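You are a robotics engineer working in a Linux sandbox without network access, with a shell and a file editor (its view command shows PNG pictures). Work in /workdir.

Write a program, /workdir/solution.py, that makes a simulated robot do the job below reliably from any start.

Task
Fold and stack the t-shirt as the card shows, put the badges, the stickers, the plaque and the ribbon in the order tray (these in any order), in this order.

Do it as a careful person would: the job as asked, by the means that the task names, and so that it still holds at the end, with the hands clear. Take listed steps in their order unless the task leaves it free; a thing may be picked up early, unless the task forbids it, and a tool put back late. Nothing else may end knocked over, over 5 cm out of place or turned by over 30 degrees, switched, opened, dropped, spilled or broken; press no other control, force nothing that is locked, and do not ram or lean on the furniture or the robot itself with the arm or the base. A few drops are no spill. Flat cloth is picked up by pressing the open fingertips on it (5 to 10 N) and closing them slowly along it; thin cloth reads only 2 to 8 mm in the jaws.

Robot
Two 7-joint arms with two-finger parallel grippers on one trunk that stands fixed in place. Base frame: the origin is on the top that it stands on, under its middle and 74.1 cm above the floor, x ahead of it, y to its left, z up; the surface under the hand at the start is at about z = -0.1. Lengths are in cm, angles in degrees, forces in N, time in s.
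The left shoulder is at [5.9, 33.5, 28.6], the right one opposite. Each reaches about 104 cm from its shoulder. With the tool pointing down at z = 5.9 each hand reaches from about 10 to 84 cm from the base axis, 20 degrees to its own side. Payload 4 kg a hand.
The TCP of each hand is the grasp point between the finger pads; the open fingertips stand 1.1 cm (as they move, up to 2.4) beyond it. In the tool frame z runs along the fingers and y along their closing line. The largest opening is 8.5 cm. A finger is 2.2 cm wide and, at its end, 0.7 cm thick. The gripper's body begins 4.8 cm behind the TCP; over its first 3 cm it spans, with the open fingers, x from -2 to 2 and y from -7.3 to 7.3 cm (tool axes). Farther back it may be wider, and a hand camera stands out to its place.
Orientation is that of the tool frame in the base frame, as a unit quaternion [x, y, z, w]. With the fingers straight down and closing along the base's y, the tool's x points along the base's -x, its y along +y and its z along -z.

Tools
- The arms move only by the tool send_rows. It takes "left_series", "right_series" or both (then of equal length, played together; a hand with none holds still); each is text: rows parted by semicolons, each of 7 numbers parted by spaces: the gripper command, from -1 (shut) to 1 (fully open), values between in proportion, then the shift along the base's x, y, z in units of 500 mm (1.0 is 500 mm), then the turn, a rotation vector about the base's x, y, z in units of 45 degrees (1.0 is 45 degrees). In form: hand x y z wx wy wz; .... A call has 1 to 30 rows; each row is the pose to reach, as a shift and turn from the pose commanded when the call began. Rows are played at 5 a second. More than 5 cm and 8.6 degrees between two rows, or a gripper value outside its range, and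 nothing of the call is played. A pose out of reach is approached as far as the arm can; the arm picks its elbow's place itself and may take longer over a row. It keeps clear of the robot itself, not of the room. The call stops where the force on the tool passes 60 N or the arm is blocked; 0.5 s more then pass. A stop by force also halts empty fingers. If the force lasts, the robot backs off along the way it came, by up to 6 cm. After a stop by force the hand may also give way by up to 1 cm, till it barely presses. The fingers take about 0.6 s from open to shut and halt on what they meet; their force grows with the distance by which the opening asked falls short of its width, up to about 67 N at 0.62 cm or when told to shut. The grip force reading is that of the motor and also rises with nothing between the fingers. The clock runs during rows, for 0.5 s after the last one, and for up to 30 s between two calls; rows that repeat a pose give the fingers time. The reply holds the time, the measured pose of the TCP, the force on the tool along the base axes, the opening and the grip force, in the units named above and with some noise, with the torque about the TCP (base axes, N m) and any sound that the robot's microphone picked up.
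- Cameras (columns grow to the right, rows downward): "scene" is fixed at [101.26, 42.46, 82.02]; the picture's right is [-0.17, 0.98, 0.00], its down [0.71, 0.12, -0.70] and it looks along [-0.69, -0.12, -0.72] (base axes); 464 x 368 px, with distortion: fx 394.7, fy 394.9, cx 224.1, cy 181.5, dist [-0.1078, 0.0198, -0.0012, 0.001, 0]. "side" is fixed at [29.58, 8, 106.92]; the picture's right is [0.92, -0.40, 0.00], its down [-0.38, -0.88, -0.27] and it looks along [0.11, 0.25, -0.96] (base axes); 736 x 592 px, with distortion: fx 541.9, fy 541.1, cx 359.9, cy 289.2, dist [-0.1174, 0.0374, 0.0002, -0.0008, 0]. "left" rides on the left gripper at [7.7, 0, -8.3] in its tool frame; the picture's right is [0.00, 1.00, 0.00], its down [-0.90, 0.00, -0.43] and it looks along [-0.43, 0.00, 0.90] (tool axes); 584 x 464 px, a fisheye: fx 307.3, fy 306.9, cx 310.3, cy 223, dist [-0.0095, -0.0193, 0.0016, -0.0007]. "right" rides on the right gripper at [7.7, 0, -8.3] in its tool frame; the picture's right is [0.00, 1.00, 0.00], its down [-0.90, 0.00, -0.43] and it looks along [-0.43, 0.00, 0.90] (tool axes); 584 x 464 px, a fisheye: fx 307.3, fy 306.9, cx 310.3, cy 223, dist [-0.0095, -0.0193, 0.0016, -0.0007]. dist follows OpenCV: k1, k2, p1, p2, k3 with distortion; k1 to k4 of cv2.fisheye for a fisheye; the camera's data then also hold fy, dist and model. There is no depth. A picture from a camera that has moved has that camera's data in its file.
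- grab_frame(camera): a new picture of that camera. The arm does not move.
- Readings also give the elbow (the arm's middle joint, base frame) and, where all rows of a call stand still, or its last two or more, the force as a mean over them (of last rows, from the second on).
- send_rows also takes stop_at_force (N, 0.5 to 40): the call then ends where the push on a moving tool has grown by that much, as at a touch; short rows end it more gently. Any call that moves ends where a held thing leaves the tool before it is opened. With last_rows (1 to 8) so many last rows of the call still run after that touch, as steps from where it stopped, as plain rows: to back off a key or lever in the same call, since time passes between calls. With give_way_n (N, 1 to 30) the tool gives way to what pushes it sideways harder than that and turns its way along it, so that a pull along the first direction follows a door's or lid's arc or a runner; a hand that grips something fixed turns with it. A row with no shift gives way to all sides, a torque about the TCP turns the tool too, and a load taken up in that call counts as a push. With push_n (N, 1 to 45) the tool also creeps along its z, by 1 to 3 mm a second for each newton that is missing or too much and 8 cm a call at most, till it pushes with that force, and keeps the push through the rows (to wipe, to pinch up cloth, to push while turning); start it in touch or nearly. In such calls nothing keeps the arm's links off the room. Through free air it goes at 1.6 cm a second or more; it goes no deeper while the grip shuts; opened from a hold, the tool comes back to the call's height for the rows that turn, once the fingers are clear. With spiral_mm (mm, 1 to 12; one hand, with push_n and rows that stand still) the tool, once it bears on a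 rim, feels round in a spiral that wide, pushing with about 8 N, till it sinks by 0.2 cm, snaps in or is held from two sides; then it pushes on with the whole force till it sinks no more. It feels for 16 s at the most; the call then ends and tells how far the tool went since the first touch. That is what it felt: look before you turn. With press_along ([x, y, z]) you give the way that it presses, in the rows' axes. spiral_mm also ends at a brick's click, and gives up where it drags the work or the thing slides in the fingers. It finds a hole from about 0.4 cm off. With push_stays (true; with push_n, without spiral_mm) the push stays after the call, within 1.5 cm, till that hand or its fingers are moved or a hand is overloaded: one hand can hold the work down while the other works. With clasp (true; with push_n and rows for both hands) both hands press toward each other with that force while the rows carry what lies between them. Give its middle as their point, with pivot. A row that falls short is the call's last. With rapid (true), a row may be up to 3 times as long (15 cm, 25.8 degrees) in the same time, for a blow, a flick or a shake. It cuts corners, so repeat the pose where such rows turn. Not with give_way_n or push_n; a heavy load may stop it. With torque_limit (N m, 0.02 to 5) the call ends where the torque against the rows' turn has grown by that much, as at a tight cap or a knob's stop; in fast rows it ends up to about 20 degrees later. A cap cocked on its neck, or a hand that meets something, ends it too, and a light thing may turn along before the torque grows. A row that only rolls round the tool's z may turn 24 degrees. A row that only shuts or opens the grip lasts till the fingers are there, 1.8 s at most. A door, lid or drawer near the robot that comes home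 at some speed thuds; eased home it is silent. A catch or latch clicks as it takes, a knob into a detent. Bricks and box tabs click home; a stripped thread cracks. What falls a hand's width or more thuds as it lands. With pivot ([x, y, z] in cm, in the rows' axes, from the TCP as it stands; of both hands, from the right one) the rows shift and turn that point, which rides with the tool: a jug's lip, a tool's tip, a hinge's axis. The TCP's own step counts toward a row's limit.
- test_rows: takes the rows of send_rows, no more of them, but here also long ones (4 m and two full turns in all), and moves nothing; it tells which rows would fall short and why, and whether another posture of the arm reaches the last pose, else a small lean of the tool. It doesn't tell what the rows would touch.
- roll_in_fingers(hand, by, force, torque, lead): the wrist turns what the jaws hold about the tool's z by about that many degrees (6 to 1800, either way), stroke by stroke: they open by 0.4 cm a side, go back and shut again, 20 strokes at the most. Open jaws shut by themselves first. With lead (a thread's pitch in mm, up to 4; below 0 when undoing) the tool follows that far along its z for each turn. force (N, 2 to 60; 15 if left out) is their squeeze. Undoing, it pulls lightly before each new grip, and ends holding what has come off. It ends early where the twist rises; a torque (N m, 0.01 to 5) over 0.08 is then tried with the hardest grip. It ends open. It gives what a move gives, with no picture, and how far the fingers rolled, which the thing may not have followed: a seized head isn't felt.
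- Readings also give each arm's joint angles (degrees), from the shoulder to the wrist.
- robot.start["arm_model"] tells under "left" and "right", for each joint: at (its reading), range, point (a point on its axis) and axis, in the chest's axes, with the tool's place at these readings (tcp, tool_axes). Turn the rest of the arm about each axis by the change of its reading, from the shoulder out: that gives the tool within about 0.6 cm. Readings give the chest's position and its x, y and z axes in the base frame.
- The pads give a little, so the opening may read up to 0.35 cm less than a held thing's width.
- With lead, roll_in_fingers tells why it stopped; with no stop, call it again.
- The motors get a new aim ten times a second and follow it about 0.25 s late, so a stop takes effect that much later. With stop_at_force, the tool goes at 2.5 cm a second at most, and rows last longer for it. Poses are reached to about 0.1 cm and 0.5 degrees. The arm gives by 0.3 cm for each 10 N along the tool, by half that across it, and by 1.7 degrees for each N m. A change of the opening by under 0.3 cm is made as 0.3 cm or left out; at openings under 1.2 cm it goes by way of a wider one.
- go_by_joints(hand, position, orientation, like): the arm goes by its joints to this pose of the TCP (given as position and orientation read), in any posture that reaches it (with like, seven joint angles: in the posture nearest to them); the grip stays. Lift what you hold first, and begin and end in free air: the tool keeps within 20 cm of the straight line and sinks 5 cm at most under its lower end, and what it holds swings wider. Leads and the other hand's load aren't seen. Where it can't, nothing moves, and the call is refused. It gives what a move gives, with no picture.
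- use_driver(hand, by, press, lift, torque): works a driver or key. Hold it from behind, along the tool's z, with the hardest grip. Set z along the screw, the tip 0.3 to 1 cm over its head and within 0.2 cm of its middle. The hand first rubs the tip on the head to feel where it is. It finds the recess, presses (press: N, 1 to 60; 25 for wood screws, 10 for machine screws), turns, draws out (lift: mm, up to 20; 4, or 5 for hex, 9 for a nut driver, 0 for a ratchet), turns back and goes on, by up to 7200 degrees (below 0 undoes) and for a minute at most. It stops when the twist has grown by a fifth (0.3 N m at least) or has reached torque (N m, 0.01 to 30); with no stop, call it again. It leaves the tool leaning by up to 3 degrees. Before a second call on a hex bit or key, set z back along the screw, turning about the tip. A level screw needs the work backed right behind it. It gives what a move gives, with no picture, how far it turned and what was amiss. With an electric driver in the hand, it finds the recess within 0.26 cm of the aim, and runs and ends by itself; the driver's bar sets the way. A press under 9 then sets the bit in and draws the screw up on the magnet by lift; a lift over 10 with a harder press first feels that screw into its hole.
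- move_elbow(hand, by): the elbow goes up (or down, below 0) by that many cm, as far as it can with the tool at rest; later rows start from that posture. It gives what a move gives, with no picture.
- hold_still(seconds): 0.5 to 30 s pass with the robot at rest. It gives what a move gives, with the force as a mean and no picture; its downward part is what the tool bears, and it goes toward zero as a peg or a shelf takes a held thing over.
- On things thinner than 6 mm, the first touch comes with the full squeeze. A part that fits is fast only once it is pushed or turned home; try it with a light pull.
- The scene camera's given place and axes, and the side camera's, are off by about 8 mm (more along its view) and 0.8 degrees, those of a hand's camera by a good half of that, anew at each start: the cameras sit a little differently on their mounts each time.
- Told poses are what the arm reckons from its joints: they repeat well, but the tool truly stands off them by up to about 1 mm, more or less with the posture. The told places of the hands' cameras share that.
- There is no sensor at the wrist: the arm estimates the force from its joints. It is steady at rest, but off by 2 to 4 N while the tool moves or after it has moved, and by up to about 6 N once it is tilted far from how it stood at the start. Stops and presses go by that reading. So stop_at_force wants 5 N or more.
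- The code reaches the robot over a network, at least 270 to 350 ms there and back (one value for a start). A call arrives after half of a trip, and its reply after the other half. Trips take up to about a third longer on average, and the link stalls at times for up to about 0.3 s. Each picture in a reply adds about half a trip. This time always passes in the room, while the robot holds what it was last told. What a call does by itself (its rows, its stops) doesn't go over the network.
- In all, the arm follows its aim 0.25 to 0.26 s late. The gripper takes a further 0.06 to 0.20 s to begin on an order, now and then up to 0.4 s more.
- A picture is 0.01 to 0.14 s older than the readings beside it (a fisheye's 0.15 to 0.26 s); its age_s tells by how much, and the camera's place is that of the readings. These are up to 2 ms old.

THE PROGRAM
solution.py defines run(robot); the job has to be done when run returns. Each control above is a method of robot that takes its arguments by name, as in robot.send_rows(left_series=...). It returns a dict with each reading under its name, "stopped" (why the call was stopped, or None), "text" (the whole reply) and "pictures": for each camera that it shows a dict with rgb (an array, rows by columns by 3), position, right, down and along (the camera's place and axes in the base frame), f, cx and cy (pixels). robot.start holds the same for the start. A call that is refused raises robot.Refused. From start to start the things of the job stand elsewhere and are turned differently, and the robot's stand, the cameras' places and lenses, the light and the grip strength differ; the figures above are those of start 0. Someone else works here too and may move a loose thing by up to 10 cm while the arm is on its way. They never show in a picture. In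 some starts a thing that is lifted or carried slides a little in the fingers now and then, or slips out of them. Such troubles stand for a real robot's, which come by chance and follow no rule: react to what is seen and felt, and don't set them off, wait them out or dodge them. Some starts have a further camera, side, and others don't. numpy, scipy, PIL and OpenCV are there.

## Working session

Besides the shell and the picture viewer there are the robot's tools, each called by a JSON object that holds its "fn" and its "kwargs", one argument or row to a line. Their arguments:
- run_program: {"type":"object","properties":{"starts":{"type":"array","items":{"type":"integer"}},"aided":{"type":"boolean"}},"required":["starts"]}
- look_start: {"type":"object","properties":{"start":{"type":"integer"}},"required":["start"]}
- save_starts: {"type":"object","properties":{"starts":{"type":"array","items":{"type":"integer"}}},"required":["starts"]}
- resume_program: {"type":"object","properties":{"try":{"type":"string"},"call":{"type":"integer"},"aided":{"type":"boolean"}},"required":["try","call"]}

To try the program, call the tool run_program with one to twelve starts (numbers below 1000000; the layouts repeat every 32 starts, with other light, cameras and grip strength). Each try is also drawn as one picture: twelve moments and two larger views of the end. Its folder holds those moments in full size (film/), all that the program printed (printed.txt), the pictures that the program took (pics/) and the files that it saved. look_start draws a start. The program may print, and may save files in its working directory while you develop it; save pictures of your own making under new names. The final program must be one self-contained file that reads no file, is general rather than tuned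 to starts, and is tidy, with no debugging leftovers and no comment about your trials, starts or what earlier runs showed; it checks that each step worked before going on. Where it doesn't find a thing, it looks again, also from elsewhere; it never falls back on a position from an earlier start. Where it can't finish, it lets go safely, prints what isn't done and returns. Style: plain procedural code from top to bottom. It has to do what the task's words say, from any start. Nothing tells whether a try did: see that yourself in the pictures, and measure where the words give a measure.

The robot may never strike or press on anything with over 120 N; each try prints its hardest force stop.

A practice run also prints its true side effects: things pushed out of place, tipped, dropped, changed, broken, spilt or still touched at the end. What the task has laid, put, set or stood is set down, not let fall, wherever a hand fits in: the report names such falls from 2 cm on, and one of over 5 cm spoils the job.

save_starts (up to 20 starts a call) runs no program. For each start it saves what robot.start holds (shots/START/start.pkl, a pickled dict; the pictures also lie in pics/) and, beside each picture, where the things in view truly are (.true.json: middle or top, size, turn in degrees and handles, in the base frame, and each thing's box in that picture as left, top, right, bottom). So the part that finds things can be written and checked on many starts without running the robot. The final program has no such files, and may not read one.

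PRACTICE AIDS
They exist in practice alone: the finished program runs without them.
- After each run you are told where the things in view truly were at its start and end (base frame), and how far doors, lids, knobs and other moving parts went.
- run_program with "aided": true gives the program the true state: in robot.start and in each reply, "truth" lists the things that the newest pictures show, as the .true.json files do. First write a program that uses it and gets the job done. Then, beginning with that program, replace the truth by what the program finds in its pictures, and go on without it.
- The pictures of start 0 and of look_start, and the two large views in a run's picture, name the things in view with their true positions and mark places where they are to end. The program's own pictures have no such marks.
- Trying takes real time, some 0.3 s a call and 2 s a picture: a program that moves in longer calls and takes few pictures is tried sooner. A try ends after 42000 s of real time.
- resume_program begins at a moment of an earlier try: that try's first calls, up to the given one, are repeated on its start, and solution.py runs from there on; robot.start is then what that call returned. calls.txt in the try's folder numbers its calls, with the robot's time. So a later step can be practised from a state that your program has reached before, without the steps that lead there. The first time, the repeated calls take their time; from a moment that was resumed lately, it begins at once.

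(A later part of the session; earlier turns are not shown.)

```bash
cd /workdir/dev && ls && wc -l p?.py dbg.py && cat p1.py
```

```text
a.png
b.png
c.png
cam.py
dbg.py
dr.py
dry.py
e10.py
e11.py
e12.py
e13.py
e14.py
e15.py
e16.py
e8.py
e9.py
ed.py
ev.py
fake.py
h1.py
h1.sh
km.py
kv.py
mk.sh
montage.py
o.png
off.py
old
p1.py
p1_021.py
p2.py
p3.py
p4.py
p4_021.py
p5.py
qm.py
res.py
st.py
sv.sh
t1.py
t10.py
t10.sh
t11.py
t12.py
t13.py
t14.py
t15.py
t16.py
t17.py
t18.py
t19.py
t2.py
t20.py
t21.py
t22.py
t23.py
t24.py
t25.py
t3.py
t30.py
t31.py
t32.py
t33.py
t34.py
t35.py
t4.py
t5.py
t6.py
t7.py
t8.py
t9.py
truth.py
v1.py
view.py
x.py
  415 p1.py
  112 p2.py
  216 p3.py
  291 p4.py
  136 p5.py
   45 dbg.py
 1215 total
"""Folds the t-shirt, lays it on its pile and then puts the four small things into the order tray.

Lengths are in cm and angles in degrees, in the base frame. A pose is the 4 x 4 matrix of the tool's axes
at the point between the shut fingertips.
"""
import itertools

import cv2
import numpy as np
from scipy import ndimage, optimize
from scipy.spatial import cKDTree
from scipy.spatial.transform import Rotation

HANDS = ("left", "right")
UP = np.array([0.0, 0.0, 1.0])
TCP_TO_TIP = 2.4
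FULLY_OPEN = 8.5
HOVER = 13.0

# Balls (x, y, z, radius) that cover a hand, in the tool's axes, and the radii of all balls of an arm.
HAND_BALLS = np.array([
    [0, 0, -2.8, 1.7], [0, 3.7, -7.5, 2.7], [0, -3.7, -7.5, 2.7], [0, 0, -12, 4.7], [0, 0, -17.5, 4.2],
    [0, 0, -22.5, 4.2], [0, 0, -27.5, 4.3], [6.9, 0, -11.3, 2.8], [5.2, 2.2, -18, 3.0], [5.2, -2.2, -18, 3.0]])
RADII = np.r_[4.9, 4.9, 4.9, 4.9, 5.3, 5.3, 4.8, 4.6, 4.4, 4.3, 4.6, 4.6, HAND_BALLS[:, 3]]
MARGIN = 3.0
LIMIT_MARGINS = np.array([20, 12, 20, 8, 20, 8, 14])

arms = {}
now = {"joints": {}, "pose": {}, "opening": dict.fromkeys(HANDS, FULLY_OPEN)}
room = {}


class Trouble(Exception):
    """A step did not go as planned."""


def unit(v):
    return v / np.linalg.norm(v, axis=-1, keepdims=True)


def heading(v):
    return np.degrees(np.arctan2(v[..., 1], v[..., 0]))


def toward(angle):
    angle = np.radians(angle)
    return np.stack([np.cos(angle), np.sin(angle), 0 * angle], -1)


def wrap(angle):
    return (angle + 180) % 360 - 180


def other(hand):
    return "left" if hand == "right" else "right"


def right_of(direction):
    return np.cross(direction, UP)


def on_table(point, height=0.0):
    return point * [1, 1, 0] + UP * (room["table"] + height)


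def pose_from(axes, place):
    return np.r_[np.c_[axes, place], [[0, 0, 0, 1]]]


# ---------------------------------------------------------------- the arms and what is in their way

def spheres(centres, radius, margin=MARGIN):
    """Obstacles are rows of x, y, z, radius and the gap that an arm should keep from them."""
    centres = np.asarray(centres, float)
    sizes = [np.broadcast_to(size, centres.shape[:-1])[..., None] for size in (radius, margin)]
    return np.concatenate([centres] + sizes, -1)


def half_space(point, normal, margin=MARGIN):
    return spheres([point - 1e5 * normal], 1e5, margin)


def read_arms(start):
    chest, turn = np.array(start["chest position"]), np.array(start["chest axes"])
    fixed = [spheres([[0, 0, 1], [0, 0, 6], [-7, 0, 6]], [5.0, 4.4, 5.0], 2.0), spheres(np.linspace([-1, 0, 9], [-22, 0, 92], 22), 2.3)]
    for hand in HANDS:
        model = start["arm_model"][hand]
        points, axes = chest + model["point"] @ turn, unit(model["axis"] @ turn)
        twists = np.zeros((7, 4, 4))
        twists[:, :3, :3] = np.cross(np.eye(3), axes[:, None])
        twists[:, :3, 3] = np.cross(points, axes)
        tool_axes = Rotation.from_matrix((model["tool_axes"] @ turn).T).as_matrix()
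        tip = chest + model["tcp"] @ turn + TCP_TO_TIP * tool_axes[:, 2]
        shoulder, elbow, wrist = points[1::2]
        balls = np.r_[shoulder + np.outer([0.37, 0.53, 0.68, 0.83], elbow - shoulder), elbow + np.outer([-2.3, 2.3], axes[3]),
                      elbow + np.outer([0.22, 0.42, 0.62, 0.81], wrist - elbow), wrist + np.outer([-1.7, 1.7], axes[5]),
                      tip + HAND_BALLS[:, :3] @ tool_axes.T]
        foot = points[0] * [1, 1, 0]
        fixed += [spheres(foot + np.outer([2, 7, 12, 17, 22], UP), 4.9), spheres([foot + UP * shoulder[2]], 7.0)]
        arms[hand] = {"at": np.array(model["at"]), "range": np.array(model["range"]).T, "twists": twists, "foot": foot,
                      "sense": np.sign(axes[0, 2]), "tool": pose_from(tool_axes, tip), "balls": np.c_[balls, np.ones(len(balls))],
                      "links": np.r_[1, 2, 2, 2, 2, 2, 3, 3, 4, 4, 4, 4, [6] * len(HAND_BALLS)]}
    room.update(table=0.0, obstacles={"robot": np.concatenate(fixed)})


def forward(hand, joints):
    """Poses and ball centres for an array (..., 7) of joint angles."""
    arm = arms[hand]
    angles = np.radians(joints - arm["at"])[..., None, None]
    links = np.eye(4) + np.sin(angles) * arm["twists"] + (1 - np.cos(angles)) * (arm["twists"] @ arm["twists"])
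    for k in range(1, 7):
        links[..., k, :, :] = links[..., k - 1, :, :] @ links[..., k, :, :]
    return links[..., 6, :, :] @ arm["tool"], np.einsum("...bij,bj->...bi", links[..., arm["links"], :3, :], arm["balls"])


def nearest(balls, others=None, floor=0.0):
    """The obstacle that each ball comes nearest to: the room, the table raised by floor, or the other arm's balls."""
    around = np.concatenate(list(room["obstacles"].values()) + [half_space(on_table(UP, floor), UP, 1.0)])
    around = np.broadcast_to(around, balls.shape[:-2] + around.shape)
    if others is not None:
        around = np.concatenate([around, spheres(np.broadcast_to(others, balls.shape), RADII)], -2)
    centres = np.swapaxes(around[..., :3], -1, -2)
    distance = np.sqrt(np.abs((balls ** 2).sum(-1)[..., None] + (centres ** 2).sum(-2)[..., None, :] - 2 * balls @ centres))
    leeway = (distance - RADII[:, None] - around[..., None, :, 3]) / around[..., None, :, 4]
    return np.take_along_axis(around, leeway.argmin(-1)[..., None], -2)


def closeness(balls, near):
    """For each ball: 0 with the wished gap to its obstacle or more, 1 where they touch."""
    return np.maximum(1 - (np.linalg.norm(balls - near[..., :3], axis=-1) - RADII - near[..., 3]) / near[..., 4], 0)


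def tightness(hand, joints, other_joints, floor=0.0):
    balls = forward(hand, joints)[1]
    return closeness(balls, nearest(balls, forward(other(hand), other_joints)[1], floor)).max(-1)


# ---------------------------------------------------------------- planning strokes

def station(tip, closing, lean=0 * UP, twist=40, tilt=35, level=False):
    """A row of a track: the fingertips' place, the heading of the jaws' closing line, the way that the wrist should
    lean (a vector, in degrees), how many degrees each may easily be off, and whether the closing line must keep its slope."""
    return np.r_[tip, closing, lean[:2], 57 / twist, 57 / tilt, 30 * level]


def fill_in(tracks):
    """Adds stations to tracks of equal length until they lie close. Also returns the indices of the given ones."""
    tracks = np.array(tracks)
    change = np.diff(tracks, axis=1)
    steps = np.maximum(np.linalg.norm(change[..., :3], axis=-1) / 14, np.linalg.norm(change[..., 3:6], axis=-1) / 35)
    marks = np.r_[0, np.cumsum(np.floor(steps.max(0)) + 1)].astype(int)
    blend = np.array([np.interp(np.arange(marks[-1] + 1), marks, row) for row in np.eye(len(marks))])
    return blend.T @ tracks, marks


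def halved(series):
    """Series (tries, stations, values) with a further station in the middle of each step."""
    doubled = np.repeat(series, 2, axis=1)
    return (doubled[:, 1:] + doubled[:, :-1]) / 2


def wished_axes(track):
    """The tool's x and z axes that a track asks for."""
    flat = track.reshape(-1, track.shape[-1])
    lean = Rotation.from_rotvec(np.c_[-flat[:, 5], flat[:, 4], 0 * flat[:, 0]], degrees=True)
    return [lean.apply(axis).reshape(track.shape[:-1] + (3,)) for axis in (toward(flat[:, 3] + 90), -UP)]


def first_guesses(hand, track):
    """Pairs of a track, with the jaws either way round, and rough joint angles, for each winding of the wrist."""
    bearing = np.degrees(np.unwrap(np.radians(heading(track[:, :3] - arms[hand]["foot"]))))
    guesses = []
    for half_turns in range(-5, 6):
        turned = track + 180 * half_turns * np.eye(9)[3]
        roll = turned[:, 3] + 90 - bearing
        if abs(roll.max() + roll.min()) / 2 < 165:
            joints = np.tile([0.0, 25, 0, 95, 0, 55, 0], (len(track), 1))
            joints[:, [0, 6]] = arms[hand]["sense"] * np.c_[bearing, roll]
            guesses.append((turned, joints))
    return guesses


def improve(hand, track, joints, others, stride):
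    """One Gauss-Newton step on joint angles (tries, stations, 7). Returns them and each try's cost before the step.
    From station to station the joints change as little as they can, because that is how the arm follows rows."""
    nudged = joints + 0.01 * np.eye(8, 7, -1)[:, None, None]
    poses, balls = forward(hand, nudged)
    poses = poses[..., :3, :]
    x, z = wished_axes(track)
    low, high = arms[hand]["range"]
    misfit = np.concatenate([
        4 * (poses[..., 3] - track[..., :3]), (poses[..., 0] - x) * track[..., 6:7], (poses[..., 2] - z) * track[..., 7:8],
        (poses[..., 2, 1:2] - np.cross(z, x)[..., 2:]) * track[..., 8:], 5 * closeness(balls, nearest(balls[0], others)) ** 1.5,
        5 * np.maximum(1 - np.minimum(nudged - low, high - nudged) / LIMIT_MARGINS, 0) ** 1.5,
        nudged[..., [2, 4]] / 120, np.maximum(1 - nudged[..., [3, 5]] / [35, 15], 0) * [3, 1]], -1)
    slopes = np.moveaxis(misfit[1:] - misfit[0], 0, -2) / 0.01
    motion = np.moveaxis((poses[1:] - poses[0]) * [30, 30, 30, 1], 0, 2).reshape(joints.shape + (12,))
    swivel = np.linalg.eigh(motion @ np.swapaxes(motion, -1, -2))[1][..., 0]
    swivel = unit(swivel[:, 1:] + swivel[:, :-1] * np.sign((swivel[:, 1:] * swivel[:, :-1]).sum(-1))[..., None])
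    springs = np.eye(7) / 70 ** 2 + swivel[..., None] * swivel[..., None, :] / np.clip(stride / 3, 0.4, 2) ** 2
    tries, count = joints.shape[:2]
    steps, chain = np.diff(joints, axis=1), np.diff(np.eye(count), axis=0)
    pulls = (springs @ steps[..., None])[..., 0]
    stiffness = np.einsum("kmn,tkij->tminj", chain[:, :, None] * chain[:, None], springs, optimize=True)
    for k in range(count):
        stiffness[:, k, :, k] += slopes[:, k] @ np.swapaxes(slopes[:, k], -1, -2) + np.eye(7) * 0.02 / stride
    gradient = (slopes @ misfit[0][..., None])[..., 0] + chain.T @ pulls
    change = np.linalg.solve(stiffness.reshape(tries, 7 * count, -1), gradient.reshape(tries, -1, 1)).reshape(joints.shape)
    cost = (misfit[0] ** 2).sum(-1)
    cost[:, 1:] += (pulls * steps).sum(-1)
    return joints - change / np.maximum(np.abs(change).max(-1, keepdims=True) / stride, 1), cost.max(1)


def plan(tracks, hands=HANDS, finely=True):
    """Plans a stroke along one track, or along two at once, with whichever hands suit best.
    Returns its cost and, for each hand, which track it takes, its joint angles and its poses."""
    tracks, marks = fill_in(tracks)
    alone = {}
    for hand in hands:
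        guesses = [(k,) + guess for k, track in enumerate(tracks) for guess in first_guesses(hand, track)]
        index, turned, joints = (np.array(column) for column in zip(*guesses))
        for stride in np.geomspace(30, 4, 12):
            joints, cost = improve(hand, turned, joints, None, stride)
        alone[hand] = [(hand,) + option for option in zip(cost, index, turned, joints)]
    if len(tracks) == 1:
        teams = [(option,) for hand in hands for option in alone[hand]]
        extra = [np.abs(team[0][4][0] - now["joints"][team[0][0]]).max() / 400 for team in teams]
    else:
        teams = [(a, b) for a in alone["left"] for b in alone["right"] if a[2] != b[2]]
        extra = [4 * (tightness("left", a[4], b[4]) ** 2).mean() for a, b in teams]
    order = np.argsort([sum(option[1] for option in team) + more for team, more in zip(teams, extra)])
    teams = [teams[k] for k in order[:3 if len(tracks) == 2 else 1]]
    members = {options[0][0]: options for options in zip(*teams)}
    turned, joints = ({h: np.array([option[k] for option in members[h]]) for h in members} for k in (3, 4))
    if finely:
        turned, joints, marks = {h: halved(turned[h]) for h in members}, {h: halved(joints[h]) for h in members}, 2 * marks
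    cost = {}
    for stride in np.geomspace(12, 0.5, 8 * len(tracks)):
        for h in members:
            others = forward(other(h), joints[other(h)])[1] if len(tracks) == 2 else None
            joints[h], cost[h] = improve(h, turned[h], joints[h], others, stride)
    if finely and len(tracks) == 2:
        passing = {h: halved(halved(joints[h])) for h in HANDS}
        cost = {h: np.maximum(cost[h], 25 * tightness(h, passing[h], passing[other(h)]).max(1) ** 3) for h in HANDS}
    best = np.argmin(sum(cost.values()))
    stroke = {"cost": max(c[best] for c in cost.values()), "marks": marks, "index": {}, "joints": {}, "poses": {}}
    for h in members:
        poses = forward(h, joints[h][best])[0]
        poses[:, :3, 3] = turned[h][best, :, :3]
        stroke["index"][h], stroke["joints"][h], stroke["poses"][h] = int(members[h][best][2]), joints[h][best], poses
    return stroke


# ---------------------------------------------------------------- moving

def measured_pose(hand):
    axes = Rotation.from_quat(now["reply"][hand + "_orientation"]).as_matrix()
    return pose_from(axes, now["reply"][hand + "_position"] + TCP_TO_TIP * axes[:, 2])


def turn_between(a, b):
    return Rotation.from_matrix(b[..., :3, :3] @ a[:3, :3].T).as_rotvec(degrees=True)


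def part_way(a, b, share):
    axes = Rotation.from_rotvec(share * turn_between(a, b), degrees=True).as_matrix() @ a[:3, :3]
    return pose_from(axes, a[:3, 3] + share * (b - a)[:3, 3])


def shifted(pose, by):
    return pose_from(pose[:3, :3], pose[:3, 3] + by)


def take_in(reply, aims):
    """Notes a reply and the poses that are now commanded. Returns whether the hands reached their aims."""
    now["reply"] = reply
    arrived = not reply.get("stopped")
    for hand in HANDS:
        now["joints"][hand] = np.array(reply[hand + "_joint angles"], float)
        pose = measured_pose(hand)
        aim = aims.get(hand, now["pose"].get(hand, pose))
        off = max(np.linalg.norm(pose[:3, 3] - aim[:3, 3]), np.linalg.norm(turn_between(pose, aim)) / 3)
        now["pose"][hand] = aim if off < 0.9 and not reply.get("stopped") else pose
        arrived = arrived and off < 2
    return arrived


def move(robot, ways, pace=4.6, **options):
    """Takes one or both hands through equally long lists of (pose, opening), at most pace cm a row."""
    tcp = lambda poses: poses[..., :3, 3] - TCP_TO_TIP * poses[..., :3, 2]
    rows = {h: [(now["pose"][h], now["opening"][h])] for h in ways}
    legs = list(zip(*ways.values()))
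    for ends, most in zip(legs, np.broadcast_to(pace, len(legs))):
        starts = [rows[h][-1] for h in ways]
        steps = 1 + int(max(max(np.linalg.norm(tcp(b[0]) - tcp(a[0])) / most, np.linalg.norm(turn_between(a[0], b[0])) / 7.9)
                            for a, b in zip(starts, ends)))
        for h, (a, was), (b, opening) in zip(ways, starts, ends):
            rows[h] += [(part_way(a, b, share), was + share * (opening - was)) for share in np.arange(1, steps + 1) / steps]
    for first in range(1, len(rows[next(iter(ways))]), 30):
        series, aims = {}, {}
        for h in ways:
            poses, openings = (np.array(column) for column in zip(*rows[h][first:first + 30]))
            table = np.c_[np.clip(2 * openings / FULLY_OPEN - 1, -1, 1), (tcp(poses) - tcp(now["pose"][h])) / 50,
                          turn_between(now["pose"][h], poses) / 45]
            series[h + "_series"] = ";".join(" ".join(f"{value:.5f}" for value in row) for row in table)
            aims[h], now["opening"][h] = poses[-1], openings[-1]
        if not take_in(robot.send_rows(**series, **options), aims):
            if now["reply"]["stopped"] and "stop_at_force" in options:
                return
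            raise Trouble(now["reply"]["stopped"] or "an arm fell short of its aim")


def find_route(hand, start, goal, other_joints):
    """Corners of a free way through the joint angles, well above the table; None where none is found.
    Two trees of free ways grow from both ends toward the same random aims until they meet."""
    along = lambda a, b: tightness(hand, np.linspace(a, b, 30), other_joints, HOVER - 1.5)
    direct = along(start, goal)
    if direct[-1] > 0.95:
        return None
    if direct.max() < max(direct[0] + 0.1, direct[-1] + 0.1, 0.3):
        return [goal]
    dice, (low, high) = np.random.default_rng(0), arms[hand]["range"]
    trees = [[([end], max(tight + 0.1, 0.3))] for end, tight in ((start, direct[0]), (goal, direct[-1]))]
    for spread in np.linspace(0.5, 2, 120):
        shares = (dice.uniform(-0.5, 1.5, (10, 1)) + 0.4 * dice.normal(size=(10, 7))).clip(0, 1)
        stray = spread * dice.normal(size=(10, 7)) * dice.uniform(size=(10, 1)) * [30, 25, 15, 25, 15, 25, 30]
        aims, arrived = np.clip(start + shares * (goal - start) + stray, low + 12, high - 12), [{}, {}]
        for tree, ways in zip(trees, arrived):
            tips = np.array([way[-1] for way, _ in tree])
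            nearby = np.linalg.norm((tips[:, None] - aims) * [4, 4, 3, 3, 2, 2, 1], axis=-1).argmin(0)
            for k, tight in enumerate(along(tips[nearby], aims).T):
                way, allowed = tree[nearby[k]]
                free = np.argmax(np.r_[tight, np.inf] > allowed)
                if free == len(tight):
                    ways[k] = way + [aims[k]]
                    tree.append((ways[k], np.clip(tight[-1] + 0.1, 0.3, allowed)))
                elif free > 3:
                    tree.append((way + [way[-1] + (aims[k] - way[-1]) * 0.7 * free / len(tight)], allowed))
        routes = [way + arrived[1][k][-2::-1] for k, way in arrived[0].items() if k in arrived[1]]
        if routes:
            route = min(routes, key=lambda way: np.abs(np.diff(way, axis=0)).max(1).sum())
            for k in range(len(route) - 2, 0, -1):
                if along(route[k - 1], route[k + 1]).max() < 0.3:
                    del route[k]
            return route[1:]
    return None


def go(robot, hand, joints, splits=2):
    """Takes an arm straight through its joint angles. Where the robot declines that: in halves, and at last by rows."""
    pose = forward(hand, joints)[0]
    try:
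        reply = robot.go_by_joints(hand=hand, position=(pose[:3, 3] - TCP_TO_TIP * pose[:3, 2]).tolist(),
                                   orientation=Rotation.from_matrix(pose[:3, :3]).as_quat().tolist(), like=joints.tolist())
    except robot.Refused:
        if splits:
            for part in ((now["joints"][hand] + joints) / 2, joints):
                go(robot, hand, part, splits - 1)
        else:
            move(robot, {hand: [(step, now["opening"][hand]) for step in forward(hand, np.linspace(now["joints"][hand], joints, 5))[0][1:]]})
        return
    if not take_in(reply, {hand: pose}):
        raise Trouble(reply["stopped"] or "an arm fell short of its aim")


def parking(hand, busy, away_from):
    """Joint angles at which an arm is clear of the other arm's (busy) and out of the view down on a place."""
    here = now["joints"][hand]
    bent = [(-12, 128, 64), (5, 112, 63), (-8, 100, 88), (22, 92, 66), (-25, 100, 100)]
    options = np.array([here] + [[turn, a, 0, b, 0, c, roll] for turn in range(-130, 131, 13) for a, b, c in bent
                                 for roll in (np.clip(here[6], -120, 120), 0)])
    balls, others = forward(hand, options)[1], forward(other(hand), busy)[1]
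    apart = (np.linalg.norm(balls[:, :, None] - others.reshape(-1, 3), axis=-1) - RADII[:, None] - np.tile(RADII, len(busy))).min((1, 2))
    tight = closeness(balls, nearest(balls, None, HOVER - 1.5) * [1, 1, 1, 1, 2]).max(1)
    over = np.linalg.norm((balls - away_from)[:, 10:, :2], axis=-1).min(1)
    cost = 100 * tight ** 2 + 5 * np.maximum(8 - apart, 0) + np.maximum(32 - over, 0) + np.abs(options - here).max(1) / 20
    return options[np.argmin(cost)]


def travel(robot, goals):
    """Takes empty hands through free air to their goals (joint angles), one after the other."""
    goals = [(h, joints) for h, joints in goals.items() if np.abs(joints - now["joints"][h]).max() > 0.5]
    orders = list(itertools.permutations(goals))
    if len(goals) == 2:
        orders += [(None,) + order for order in orders]
    for order in orders:
        at, legs = dict(now["joints"]), []
        for step in order:
            if step is None:
                first, goal = order[1]
                step = other(first), parking(other(first), np.linspace(at[first], goal, 6), forward(first, goal)[0][:3, 3])
            route = find_route(step[0], at[step[0]], step[1], at[other(step[0])])
            if route is None:
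                break
            at[step[0]] = step[1]
            legs += [(step[0], corner) for corner in route]
        else:
            for hand, corner in legs:
                go(robot, hand, corner)
            return
    raise Trouble("there is no free way for the arms")


def get_ready(robot, stroke, keep_in_view=None):
    """Brings the hands to where a stroke begins; a hand that has no part in it moves out of the way."""
    if stroke["cost"] > 25:
        raise Trouble("the arms cannot reach there")
    goals = {h: joints[0] for h, joints in stroke["joints"].items()}
    if len(goals) == 1:
        (hand, joints), = stroke["joints"].items()
        place = stroke["poses"][hand][0, :3, 3] if keep_in_view is None else keep_in_view
        goals = {other(hand): parking(other(hand), joints, place), **goals}
    travel(robot, goals)
```

```bash
cd /workdir/dev && cat p4.py
```

```text
# ---------------------------------------------------------------- strokes with the cloth

# How cloth is pinched: the opening, how far the hand tips outward as it shuts, and how deep it presses.
THIN, SLEEVE, THICK = (3.4, 0, 0.15), (4.0, 0, 0.15), (6.5, 18, 0.27)
HEM_SHORT, GRIP_IN, GRIP_HALF, STACK_LEAN, STACK_DRAG, STACK_END, SWEEP, OVER = 4.3, 5.2, 6.8, 50, 3.0, 1.6, 0.3, 0.3


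def pinch_stations(spot, inward, pinch):
    """The inner finger is set on the spot and stays there, while the outer one scoops the cloth up against it.
    On many layers the hand tips outward as it shuts, so that the outer finger stays on the table."""
    outer, closing = spot - (pinch[0] - 1.5) * inward, heading(inward)
    return [station(on_table(spot - 2 * inward, HOVER + 1), closing, twist=25, tilt=25)] + [
        station(on_table(tip), closing, -inward * pinch[1] * share, twist=12, tilt=15, level=True) for tip, share in ((outer, 0.37), (spot, 1))]


def laying_tracks(spots, inwards, drawn_in, ends, way, descent, lean, pinch=THIN):
    """Both hands pinch the cloth at spots, lift it (moving by drawn_in) till it hangs free, carry it over and lay it
    down along way, so that they finish at ends. The descent lists how far before and above the ends they pass."""
    spots, ends = on_table(np.array(spots)), np.array(ends)
    turn = wrap(heading(ends[1] - ends[0]) - heading(spots[1] - spots[0]))
    descent = [ends.mean(0) - way * back + UP * height for back, height in descent + [(-1, HOVER + 1)]]
    lifted = (spots.mean(0) + drawn_in) * [1, 1, 0] + descent[0] * UP
    over = (lifted + descent[0]) / 2 + 1.5 * UP
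    over[0] = max(over[0], 30 * min(np.linalg.norm(descent[0] - lifted) / 40, 1))
    path = [(spots.mean(0) + (lifted - spots.mean(0)) * [0.3, 0.3, 0.45], 0, 0, 0), (lifted, 0.15, 1, 0), (over, 0.6, 1, 0)]
    path += [(middle, 1, 1, share) for middle, share in zip(descent, (0, 0, 0.5, 1, 1, 1, 0.7))]
    tracks = []
    for spot, end, inward in zip(spots, ends, inwards):
        tracks.append(pinch_stations(spot, inward, pinch))
        first, last = spot - spots.mean(0), end - ends.mean(0)
        for middle, turned, spread, share in path:
            span = np.linalg.norm(first) + spread * (np.linalg.norm(last) - np.linalg.norm(first))
            tip = middle + span * toward(heading(first) + turned * turn)
            tracks[-1].append(station(tip, heading(inward) + turned * turn, way * lean * share, 50 - 25 * share, 50 - 20 * share))
    return tracks


def folding_track(spot, end, rise, last_height, inward=None):
    """A hand pinches the cloth at spot and takes it over to end in an arc."""
    way = (end - spot) * [1, 1, 0]
    inward = unit(way) if inward is None else inward
    arc = [on_table(spot + way * along, last_height + np.linalg.norm(way) * rise * up)
           for along, up in ((0.12, 0.55), (0.4, 1), (0.72, 0.8), (0.95, 0.25), (1, 0))]
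    arc += [on_table(end + 3 * unit(way), height) for height in (last_height + 1.5, HOVER + 1)]
    return pinch_stations(spot, inward, THIN) + [station(tip, heading(inward), twist=22, tilt=25) for tip in arc]


def shake_out_tracks(tips, hem, forwards):
    """The sleeves stick out of the heap on both sides. The shirt hangs a little askew from them."""
    across = unit((tips[1] - tips[0]) * [1, 1, 0])
    ends = hem + np.array([(22.7, 16.4), (28.4, -19.2)]) @ [forwards, right_of(forwards)]
    descent = [(29.5, 34), (29, 27.5), (14, 13), (1, 2), (0, 0.8), (-3, 2.3)]
    return laying_tracks([tips[0] + 4.2 * across, tips[1] - 3.9 * across], [across, -across], 0 * UP, ends,
                         right_of(unit(ends[1] - ends[0])), descent, 0, SLEEVE)


def hem_lift_tracks(corners, inward, hem, forwards, length):
    """The first corner is to become the right one."""
    across = unit(corners[1] - corners[0])
    inward = unit(inward - across * (inward @ across))
    spots = [corners[0] + 2 * inward + 1.5 * across, corners[1] + 2 * inward - 1.5 * across]
    ends = [hem + 1.7 * forwards + right_of(forwards) * sign * (np.linalg.norm(spots[1] - spots[0]) - 1) for sign in (0.5, -0.5)]
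    descent = [(length - 0.5, length + 2.5), (length - 1, length - 4), (0.45 * length, 0.42 * length), (1, 2), (0, 0.8), (-3, 2.3)]
    return laying_tracks(spots, [inward] * 2, 18 * inward, ends, -forwards, descent, 15)


def side_fold_tracks(sleeve, corner, hem, forwards, width, above_corner):
    outward = right_of(forwards) * np.sign((corner - hem) @ right_of(forwards))
    spots = [sleeve - 2.8 * outward, corner - 2 * outward + above_corner * forwards]
    return [folding_track(spot, spot - 2 * outward * ((spot - hem) @ outward - crease), 0.36, 0.7)
            for spot, crease in zip(spots, (width / 2 - 0.2, width / 2 - 0.5))]


def hem_fold_tracks(corners, collar, forwards):
    """The first corner is the right one."""
    side = right_of(forwards)
    spots = [corner + 2.2 * forwards - 2 * sign * side for corner, sign in zip(corners, (1, -1))]
    return [folding_track(spot, collar - HEM_SHORT * forwards + side * sign * ((spots[0] - spots[1]) @ side), 0.42, 1.3)
            for spot, sign in zip(spots, (0.5, -0.5))]


def stacking_tracks(fold, forwards, length, pile):
    """Takes the packet by both shoulders and lays it down the other way up, fold on fold with the pile."""
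    hang = length - GRIP_IN
    spots = [fold + hang * forwards + GRIP_HALF * sign * right_of(forwards) for sign in (1, -1)]
    ends = [pile["fold"] + UP * pile["height"] + (hang + OVER) * pile["forwards"] - GRIP_HALF * sign * right_of(pile["forwards"]) for sign in (1, -1)]
    descent = [(hang + STACK_DRAG, hang + 4.5), (hang + STACK_DRAG - 0.5, hang - 2), (0.38 * hang, 0.58 * hang), (1, STACK_END + 1.2), (0, STACK_END), (-5, STACK_END + SWEEP)]
    return laying_tracks(spots, [-forwards] * 2, -0.7 * hang * forwards, ends, pile["forwards"], descent, STACK_LEAN, THICK)


def seated(pose, opening, by=0 * UP):
    """A step of a way at which the lower fingertip, not the middle between the tips, is at the pose's height."""
    return shifted(pose, by + UP * (abs(pose[2, 0]) + abs(pose[2, 1]) * (opening / 2 + 0.5))), opening


def holding(hand):
    return now["reply"][hand + "_width"] > 0.06


def carry_cloth(robot, stroke, pinch, pace):
    """Runs a stroke. Returns False, with the cloth left where it lay, if a hand has not got hold of it."""
    opening, _, press = pinch
    print("stroke cost %.1f" % stroke["cost"], *[np.degrees(np.arccos(-stroke["poses"][h][stroke["marks"], 2, 2])).round() for h in stroke["poses"]])
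    move(robot, {hand: [(now["pose"][hand], THIN[0])] for hand in stroke["poses"]})
    get_ready(robot, stroke)
    down, first, ready, last, cleared = stroke["marks"][[1, 2, -7, -3, -2]]
    scoop, give_up, carry, release = {}, {}, {}, {}
    for hand, poses in stroke["poses"].items():
        outward = poses[first, :3, 1] * np.sign(poses[first, :3, 1] @ (poses[down] - poses[first])[:3, 3]) * [1, 1, 0]
        closing = [(opening, 5), (opening, 1.3), (opening, -0.12)] + [(width, -press) for width in np.linspace(opening, 1.3, round(0.85 * opening))]
        scoop[hand] = [seated(part_way(poses[first], pose_from(poses[down, :3, :3], poses[first, :3, 3]), np.interp(width, [1.3, opening], [0, 1])),
                              width, UP * height + outward * width / 2)
                       for width, height in closing + [(0, 0.06 - press), (0, -0.05), (0, 0), (0, 1.2)]]
        give_up[hand] = [scoop[hand][1], scoop[hand][0], (poses[0], opening)]
        carry[hand] = [seated(pose, 0) for pose in poses[first + 1:last + 1]]
        away = unit((poses[cleared] - poses[last])[:3, 3] * [1, 1, 0])
        release[hand] = [seated(poses[last], 2, away * along + UP * up) for along, up in ((0.1, 0), (0.5, 0), (1, 0.1))]
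        release[hand] += [seated(poses[cleared], 2), (poses[-1], 2)]
    move(robot, scoop)
    show("pinched")
    if not all(map(holding, scoop)):
        move(robot, give_up)
        return False
    move(robot, {hand: way[:ready - first] for hand, way in carry.items()}, pace)
    show("ready")
    move(robot, {hand: way[ready - first:] for hand, way in carry.items()}, pace)
    show("carried")
    move(robot, release, [4, 4, 4, 1.5, 4.5])
    return True


# ---------------------------------------------------------------- the shirt

def print_on(views, outline, height):
    """The points within an outline of cloth that show the print."""
    grid = grid_about(on_table(outline.mean(0), height), toward(0), 30, 0.2)
    (green,), seen = shares(views, grid, [GREEN])
    return grid[seen & (distance_from(outline, grid) < -1.5) & (green < 0.3)]


def measure_pile(robot):
    """The print lies toward the fold, away from the collar."""
    printed = print_on(look_at(robot, "pile", 25), things["pile"], 3.3)
    if len(printed) < 200:
        raise Trouble("the print on the pile is not to be seen")
    middle, along, _, _ = box_of(things["pile"])
    forwards = max((along, -along, right_of(along), -right_of(along)), key=lambda way: way @ (middle - printed.mean(0)))
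    length, width = np.ptp(things["pile"] @ forwards), np.ptp(things["pile"] @ right_of(forwards))
    return {"fold": middle - forwards * length / 2, "forwards": forwards, "length": length, "width": width, "height": 3.7}


def best_place(edge, pinched, strokes_at):
    """Finds the middle of the hem and the direction of the collar for which the shirt lies on bare table and the strokes
    are easy. Its right edge and the spots that will be pinched there are given along and across from the hem's middle."""
    cells = grid_about(on_table(35 * toward(0)), toward(0), 80, 1)
    leeway = leeway_on_table(cells)
    middles = cells[(leeway > 12) & (cells[..., 0] > 10)]
    levels = np.linspace(0, edge[-1][0], 25)
    cloth = np.array([(level, share * np.interp(level, *edge.T)) for level in levels for share in np.linspace(-1, 1, 5 if level else 15)])
    options = []
    for forwards in toward(heading(room["back"]) + np.arange(0, 360, 10)):
        hems = middles - levels.mean() * forwards

        def lack(points, wanted):
            covered = hems[:, None] + points @ [forwards, right_of(forwards)] - cells[0, 0]
            return np.maximum(wanted - ndimage.map_coordinates(leeway, [covered[..., 0], -covered[..., 1]], order=1, cval=-9), 0)

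        crowded = 0.3 * lack(cloth, 4).max(1) ** 3
        guess = crowded + 0.12 * (lack(np.r_[pinched, np.multiply(pinched, [1, -1])], 10) ** 2).sum(1)
        guess += np.linalg.norm(middles - 38 * toward(0), axis=1) / 10
        for _ in range(3):
            k = np.argmin(guess)
            options.append((guess[k], crowded[k], hems[k], forwards))
            guess[np.linalg.norm(hems - hems[k], axis=1) < 3] = np.inf
    best = (80, None, None); n = 0
    for guess, crowded, hem, forwards in sorted(options, key=lambda option: option[0])[:60]:
        strokes = list(strokes_at(hem, forwards))
        costs = np.zeros(len(strokes))
        for finely, k in itertools.product((False, True), range(len(strokes))):
            if crowded + costs.sum() < best[0] - 1:
                costs[k] = plan(strokes[k], finely=finely)["cost"]; n += 1
        if crowded + costs.sum() < best[0] - 1:
            best, bp = (crowded + costs.sum(), hem, forwards), np.r_[guess, crowded, costs]
    if best[1] is None:
        raise Trouble("there is no room to lay out the shirt")
    print("place %.1f" % best[0], best[1], ((heading(best[2]) - heading(room["back"])) % 360).round(), np.array(bp), n)
    return best[1:]


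def hem_corners_at(hem, forwards, width):
    return [hem + right_of(forwards) * width * sign for sign in (0.5, -0.5)]


def folding_place(pile, lying=None):
    length, width = 2 * pile["length"], pile["width"]

    def strokes_at(hem, forwards):
        yield stacking_tracks(hem + forwards * length / 2, forwards, length / 2, pile)
        corners = hem_corners_at(hem, forwards, 1.7 * width)
        yield hem_lift_tracks(*(lying or (corners, forwards)), hem, forwards, length)
        for corner in corners:
            yield side_fold_tracks(hem + 1.45 * (corner - hem) + 0.7 * length * forwards, corner, hem, forwards, width)
        yield hem_fold_tracks(hem_corners_at(hem, forwards, width), hem + length * forwards, forwards)

    edge = np.array([(0, 0.87), (0.58, 0.87), (0.66, 1.18), (0.85, 1.05), (1, 0.3)]) * [length, width]
    return best_place(edge, [(1, 0.82 * width), (0.7 * length, 1.1 * width)], strokes_at)


def shaking_place(tips, hem, forwards, pile):
    length, width = 2 * pile["length"], pile["width"]

    def strokes_at(at, way):
        yield hem_lift_tracks(hem_corners_at(at, way, 1.7 * width), way, hem, forwards, length)
        yield shake_out_tracks(tips, at, way)

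    return best_place(np.array([(0, 0.87), (0.5, 0.87), (0.66, 1.1)]) * [length, width], [(1, 0.82 * width)], strokes_at)


def sleeve_tips(heap):
    apart = np.linalg.norm(heap[:, None] - heap, axis=-1)
    return sorted(heap[list(np.unravel_index(apart.argmax(), apart.shape))], key=lambda tip: tip @ right_of(room["back"]))


def extreme(outline, way):
    """Where an outline reaches farthest in a direction."""
    reach = outline @ unit(way)
    return on_table(outline[reach > reach.max() - 0.25].mean(0))


def hem_corners(forwards):
    return [extreme(things["shirt"], sign * right_of(forwards) - forwards) for sign in (1, -1)]


def expect_shirt(hem, forwards, start, end, width):
    things["shirt"] = np.array([corner + forwards * along for corner in hem_corners_at(hem, forwards, width) for along in (start, end)])


def body_axis(outline, forwards, start, end):
    """A point on the middle line between the side edges, level with the outline's near end, and that line's direction."""
    along, across = outline @ forwards, outline @ right_of(forwards)
    levels = along.min() + np.linspace(start, end, 12)
    middles = [(band.min() + band.max()) / 2 for band in (across[np.abs(along - level) < 0.5] for level in levels)]
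    line = np.polyfit(levels, middles, 1)
    point = on_table(along.min() * forwards + np.polyval(line, along.min()) * right_of(forwards))
    return point, unit(forwards + line[0] * right_of(forwards))


def fold_shirt(robot, views):
    things["shirt"] = trace(views, "shirt")[0]
    heap = things["shirt"]
    pile = measure_pile(robot)
    print(pile)
    length, width = 2 * pile["length"], pile["width"]
    hem, forwards = folding_place(pile)
    tips = sleeve_tips(heap)
    at, way = shaking_place(tips, hem, forwards, pile)
    if not carry_cloth(robot, shake_out_tracks(tips, at, way), 4, 4):
        raise Trouble("missed")
    expect_shirt(at, way, 0, 32, 44)
    keep("lay1", look_at(robot, "shirt", 38), at, way)
    corners = hem_corners(way)
    inward = way
    if plan(hem_lift_tracks(corners, inward, hem, forwards, length))["cost"] > 10:
        hem, forwards = folding_place(pile, (corners, inward))
    print("hem", corners, np.linalg.norm(corners[0] - corners[1]))
    if not carry_cloth(robot, hem_lift_tracks(corners, inward, hem, forwards, length), 3, 3.8):
        raise Trouble("missed")
    expect_shirt(hem, forwards, 0, length, 42)
    keep("lay2", look_at(robot, "shirt", 42), hem, forwards)
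    hem, forwards = body_axis(things["shirt"], forwards, 4, 20)
    print("axis", hem, heading(forwards), np.ptp(things["shirt"] @ forwards))
    for k, sign in enumerate((1, -1)):
        outline = things["shirt"]
        sleeve = extreme(outline[(outline - hem) @ forwards > length / 2], sign * right_of(forwards))
        if not carry_cloth(robot, side_fold_tracks(sleeve, hem_corners(forwards)[k], hem, forwards, width), 3.3, 3):
            raise Trouble("missed")
        keep("side", look_at(robot, "shirt", 38), hem, forwards)
    hem, forwards = body_axis(things["shirt"], forwards, 3, length - 6)
    collar = hem + forwards * ((things["shirt"] - hem) @ forwards).max()
    if not carry_cloth(robot, hem_fold_tracks(hem_corners(forwards), collar, forwards), 3.5, 3):
        raise Trouble("missed")
    expect_shirt(hem, forwards, length / 2, length, width)
    keep("hem", look_at(robot, "shirt", 25, FOUR_SIDES, 0.9), hem, forwards)
    fold, forwards = body_axis(things["shirt"], forwards, 3, 17)
    size = ((things["shirt"] - fold) @ forwards).max()
    print("packet", fold, heading(forwards), size, np.ptp(things["shirt"] @ right_of(forwards)))
    if not carry_cloth(robot, stacking_tracks(fold, forwards, size, pile), GRIP_OPEN, 3, PRESS):
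        raise Trouble("missed")
    keep("end", look_at(robot, "pile", 27, FOUR_SIDES, 4.8), pile["fold"] - 11 * pile["forwards"], pile["forwards"])
```

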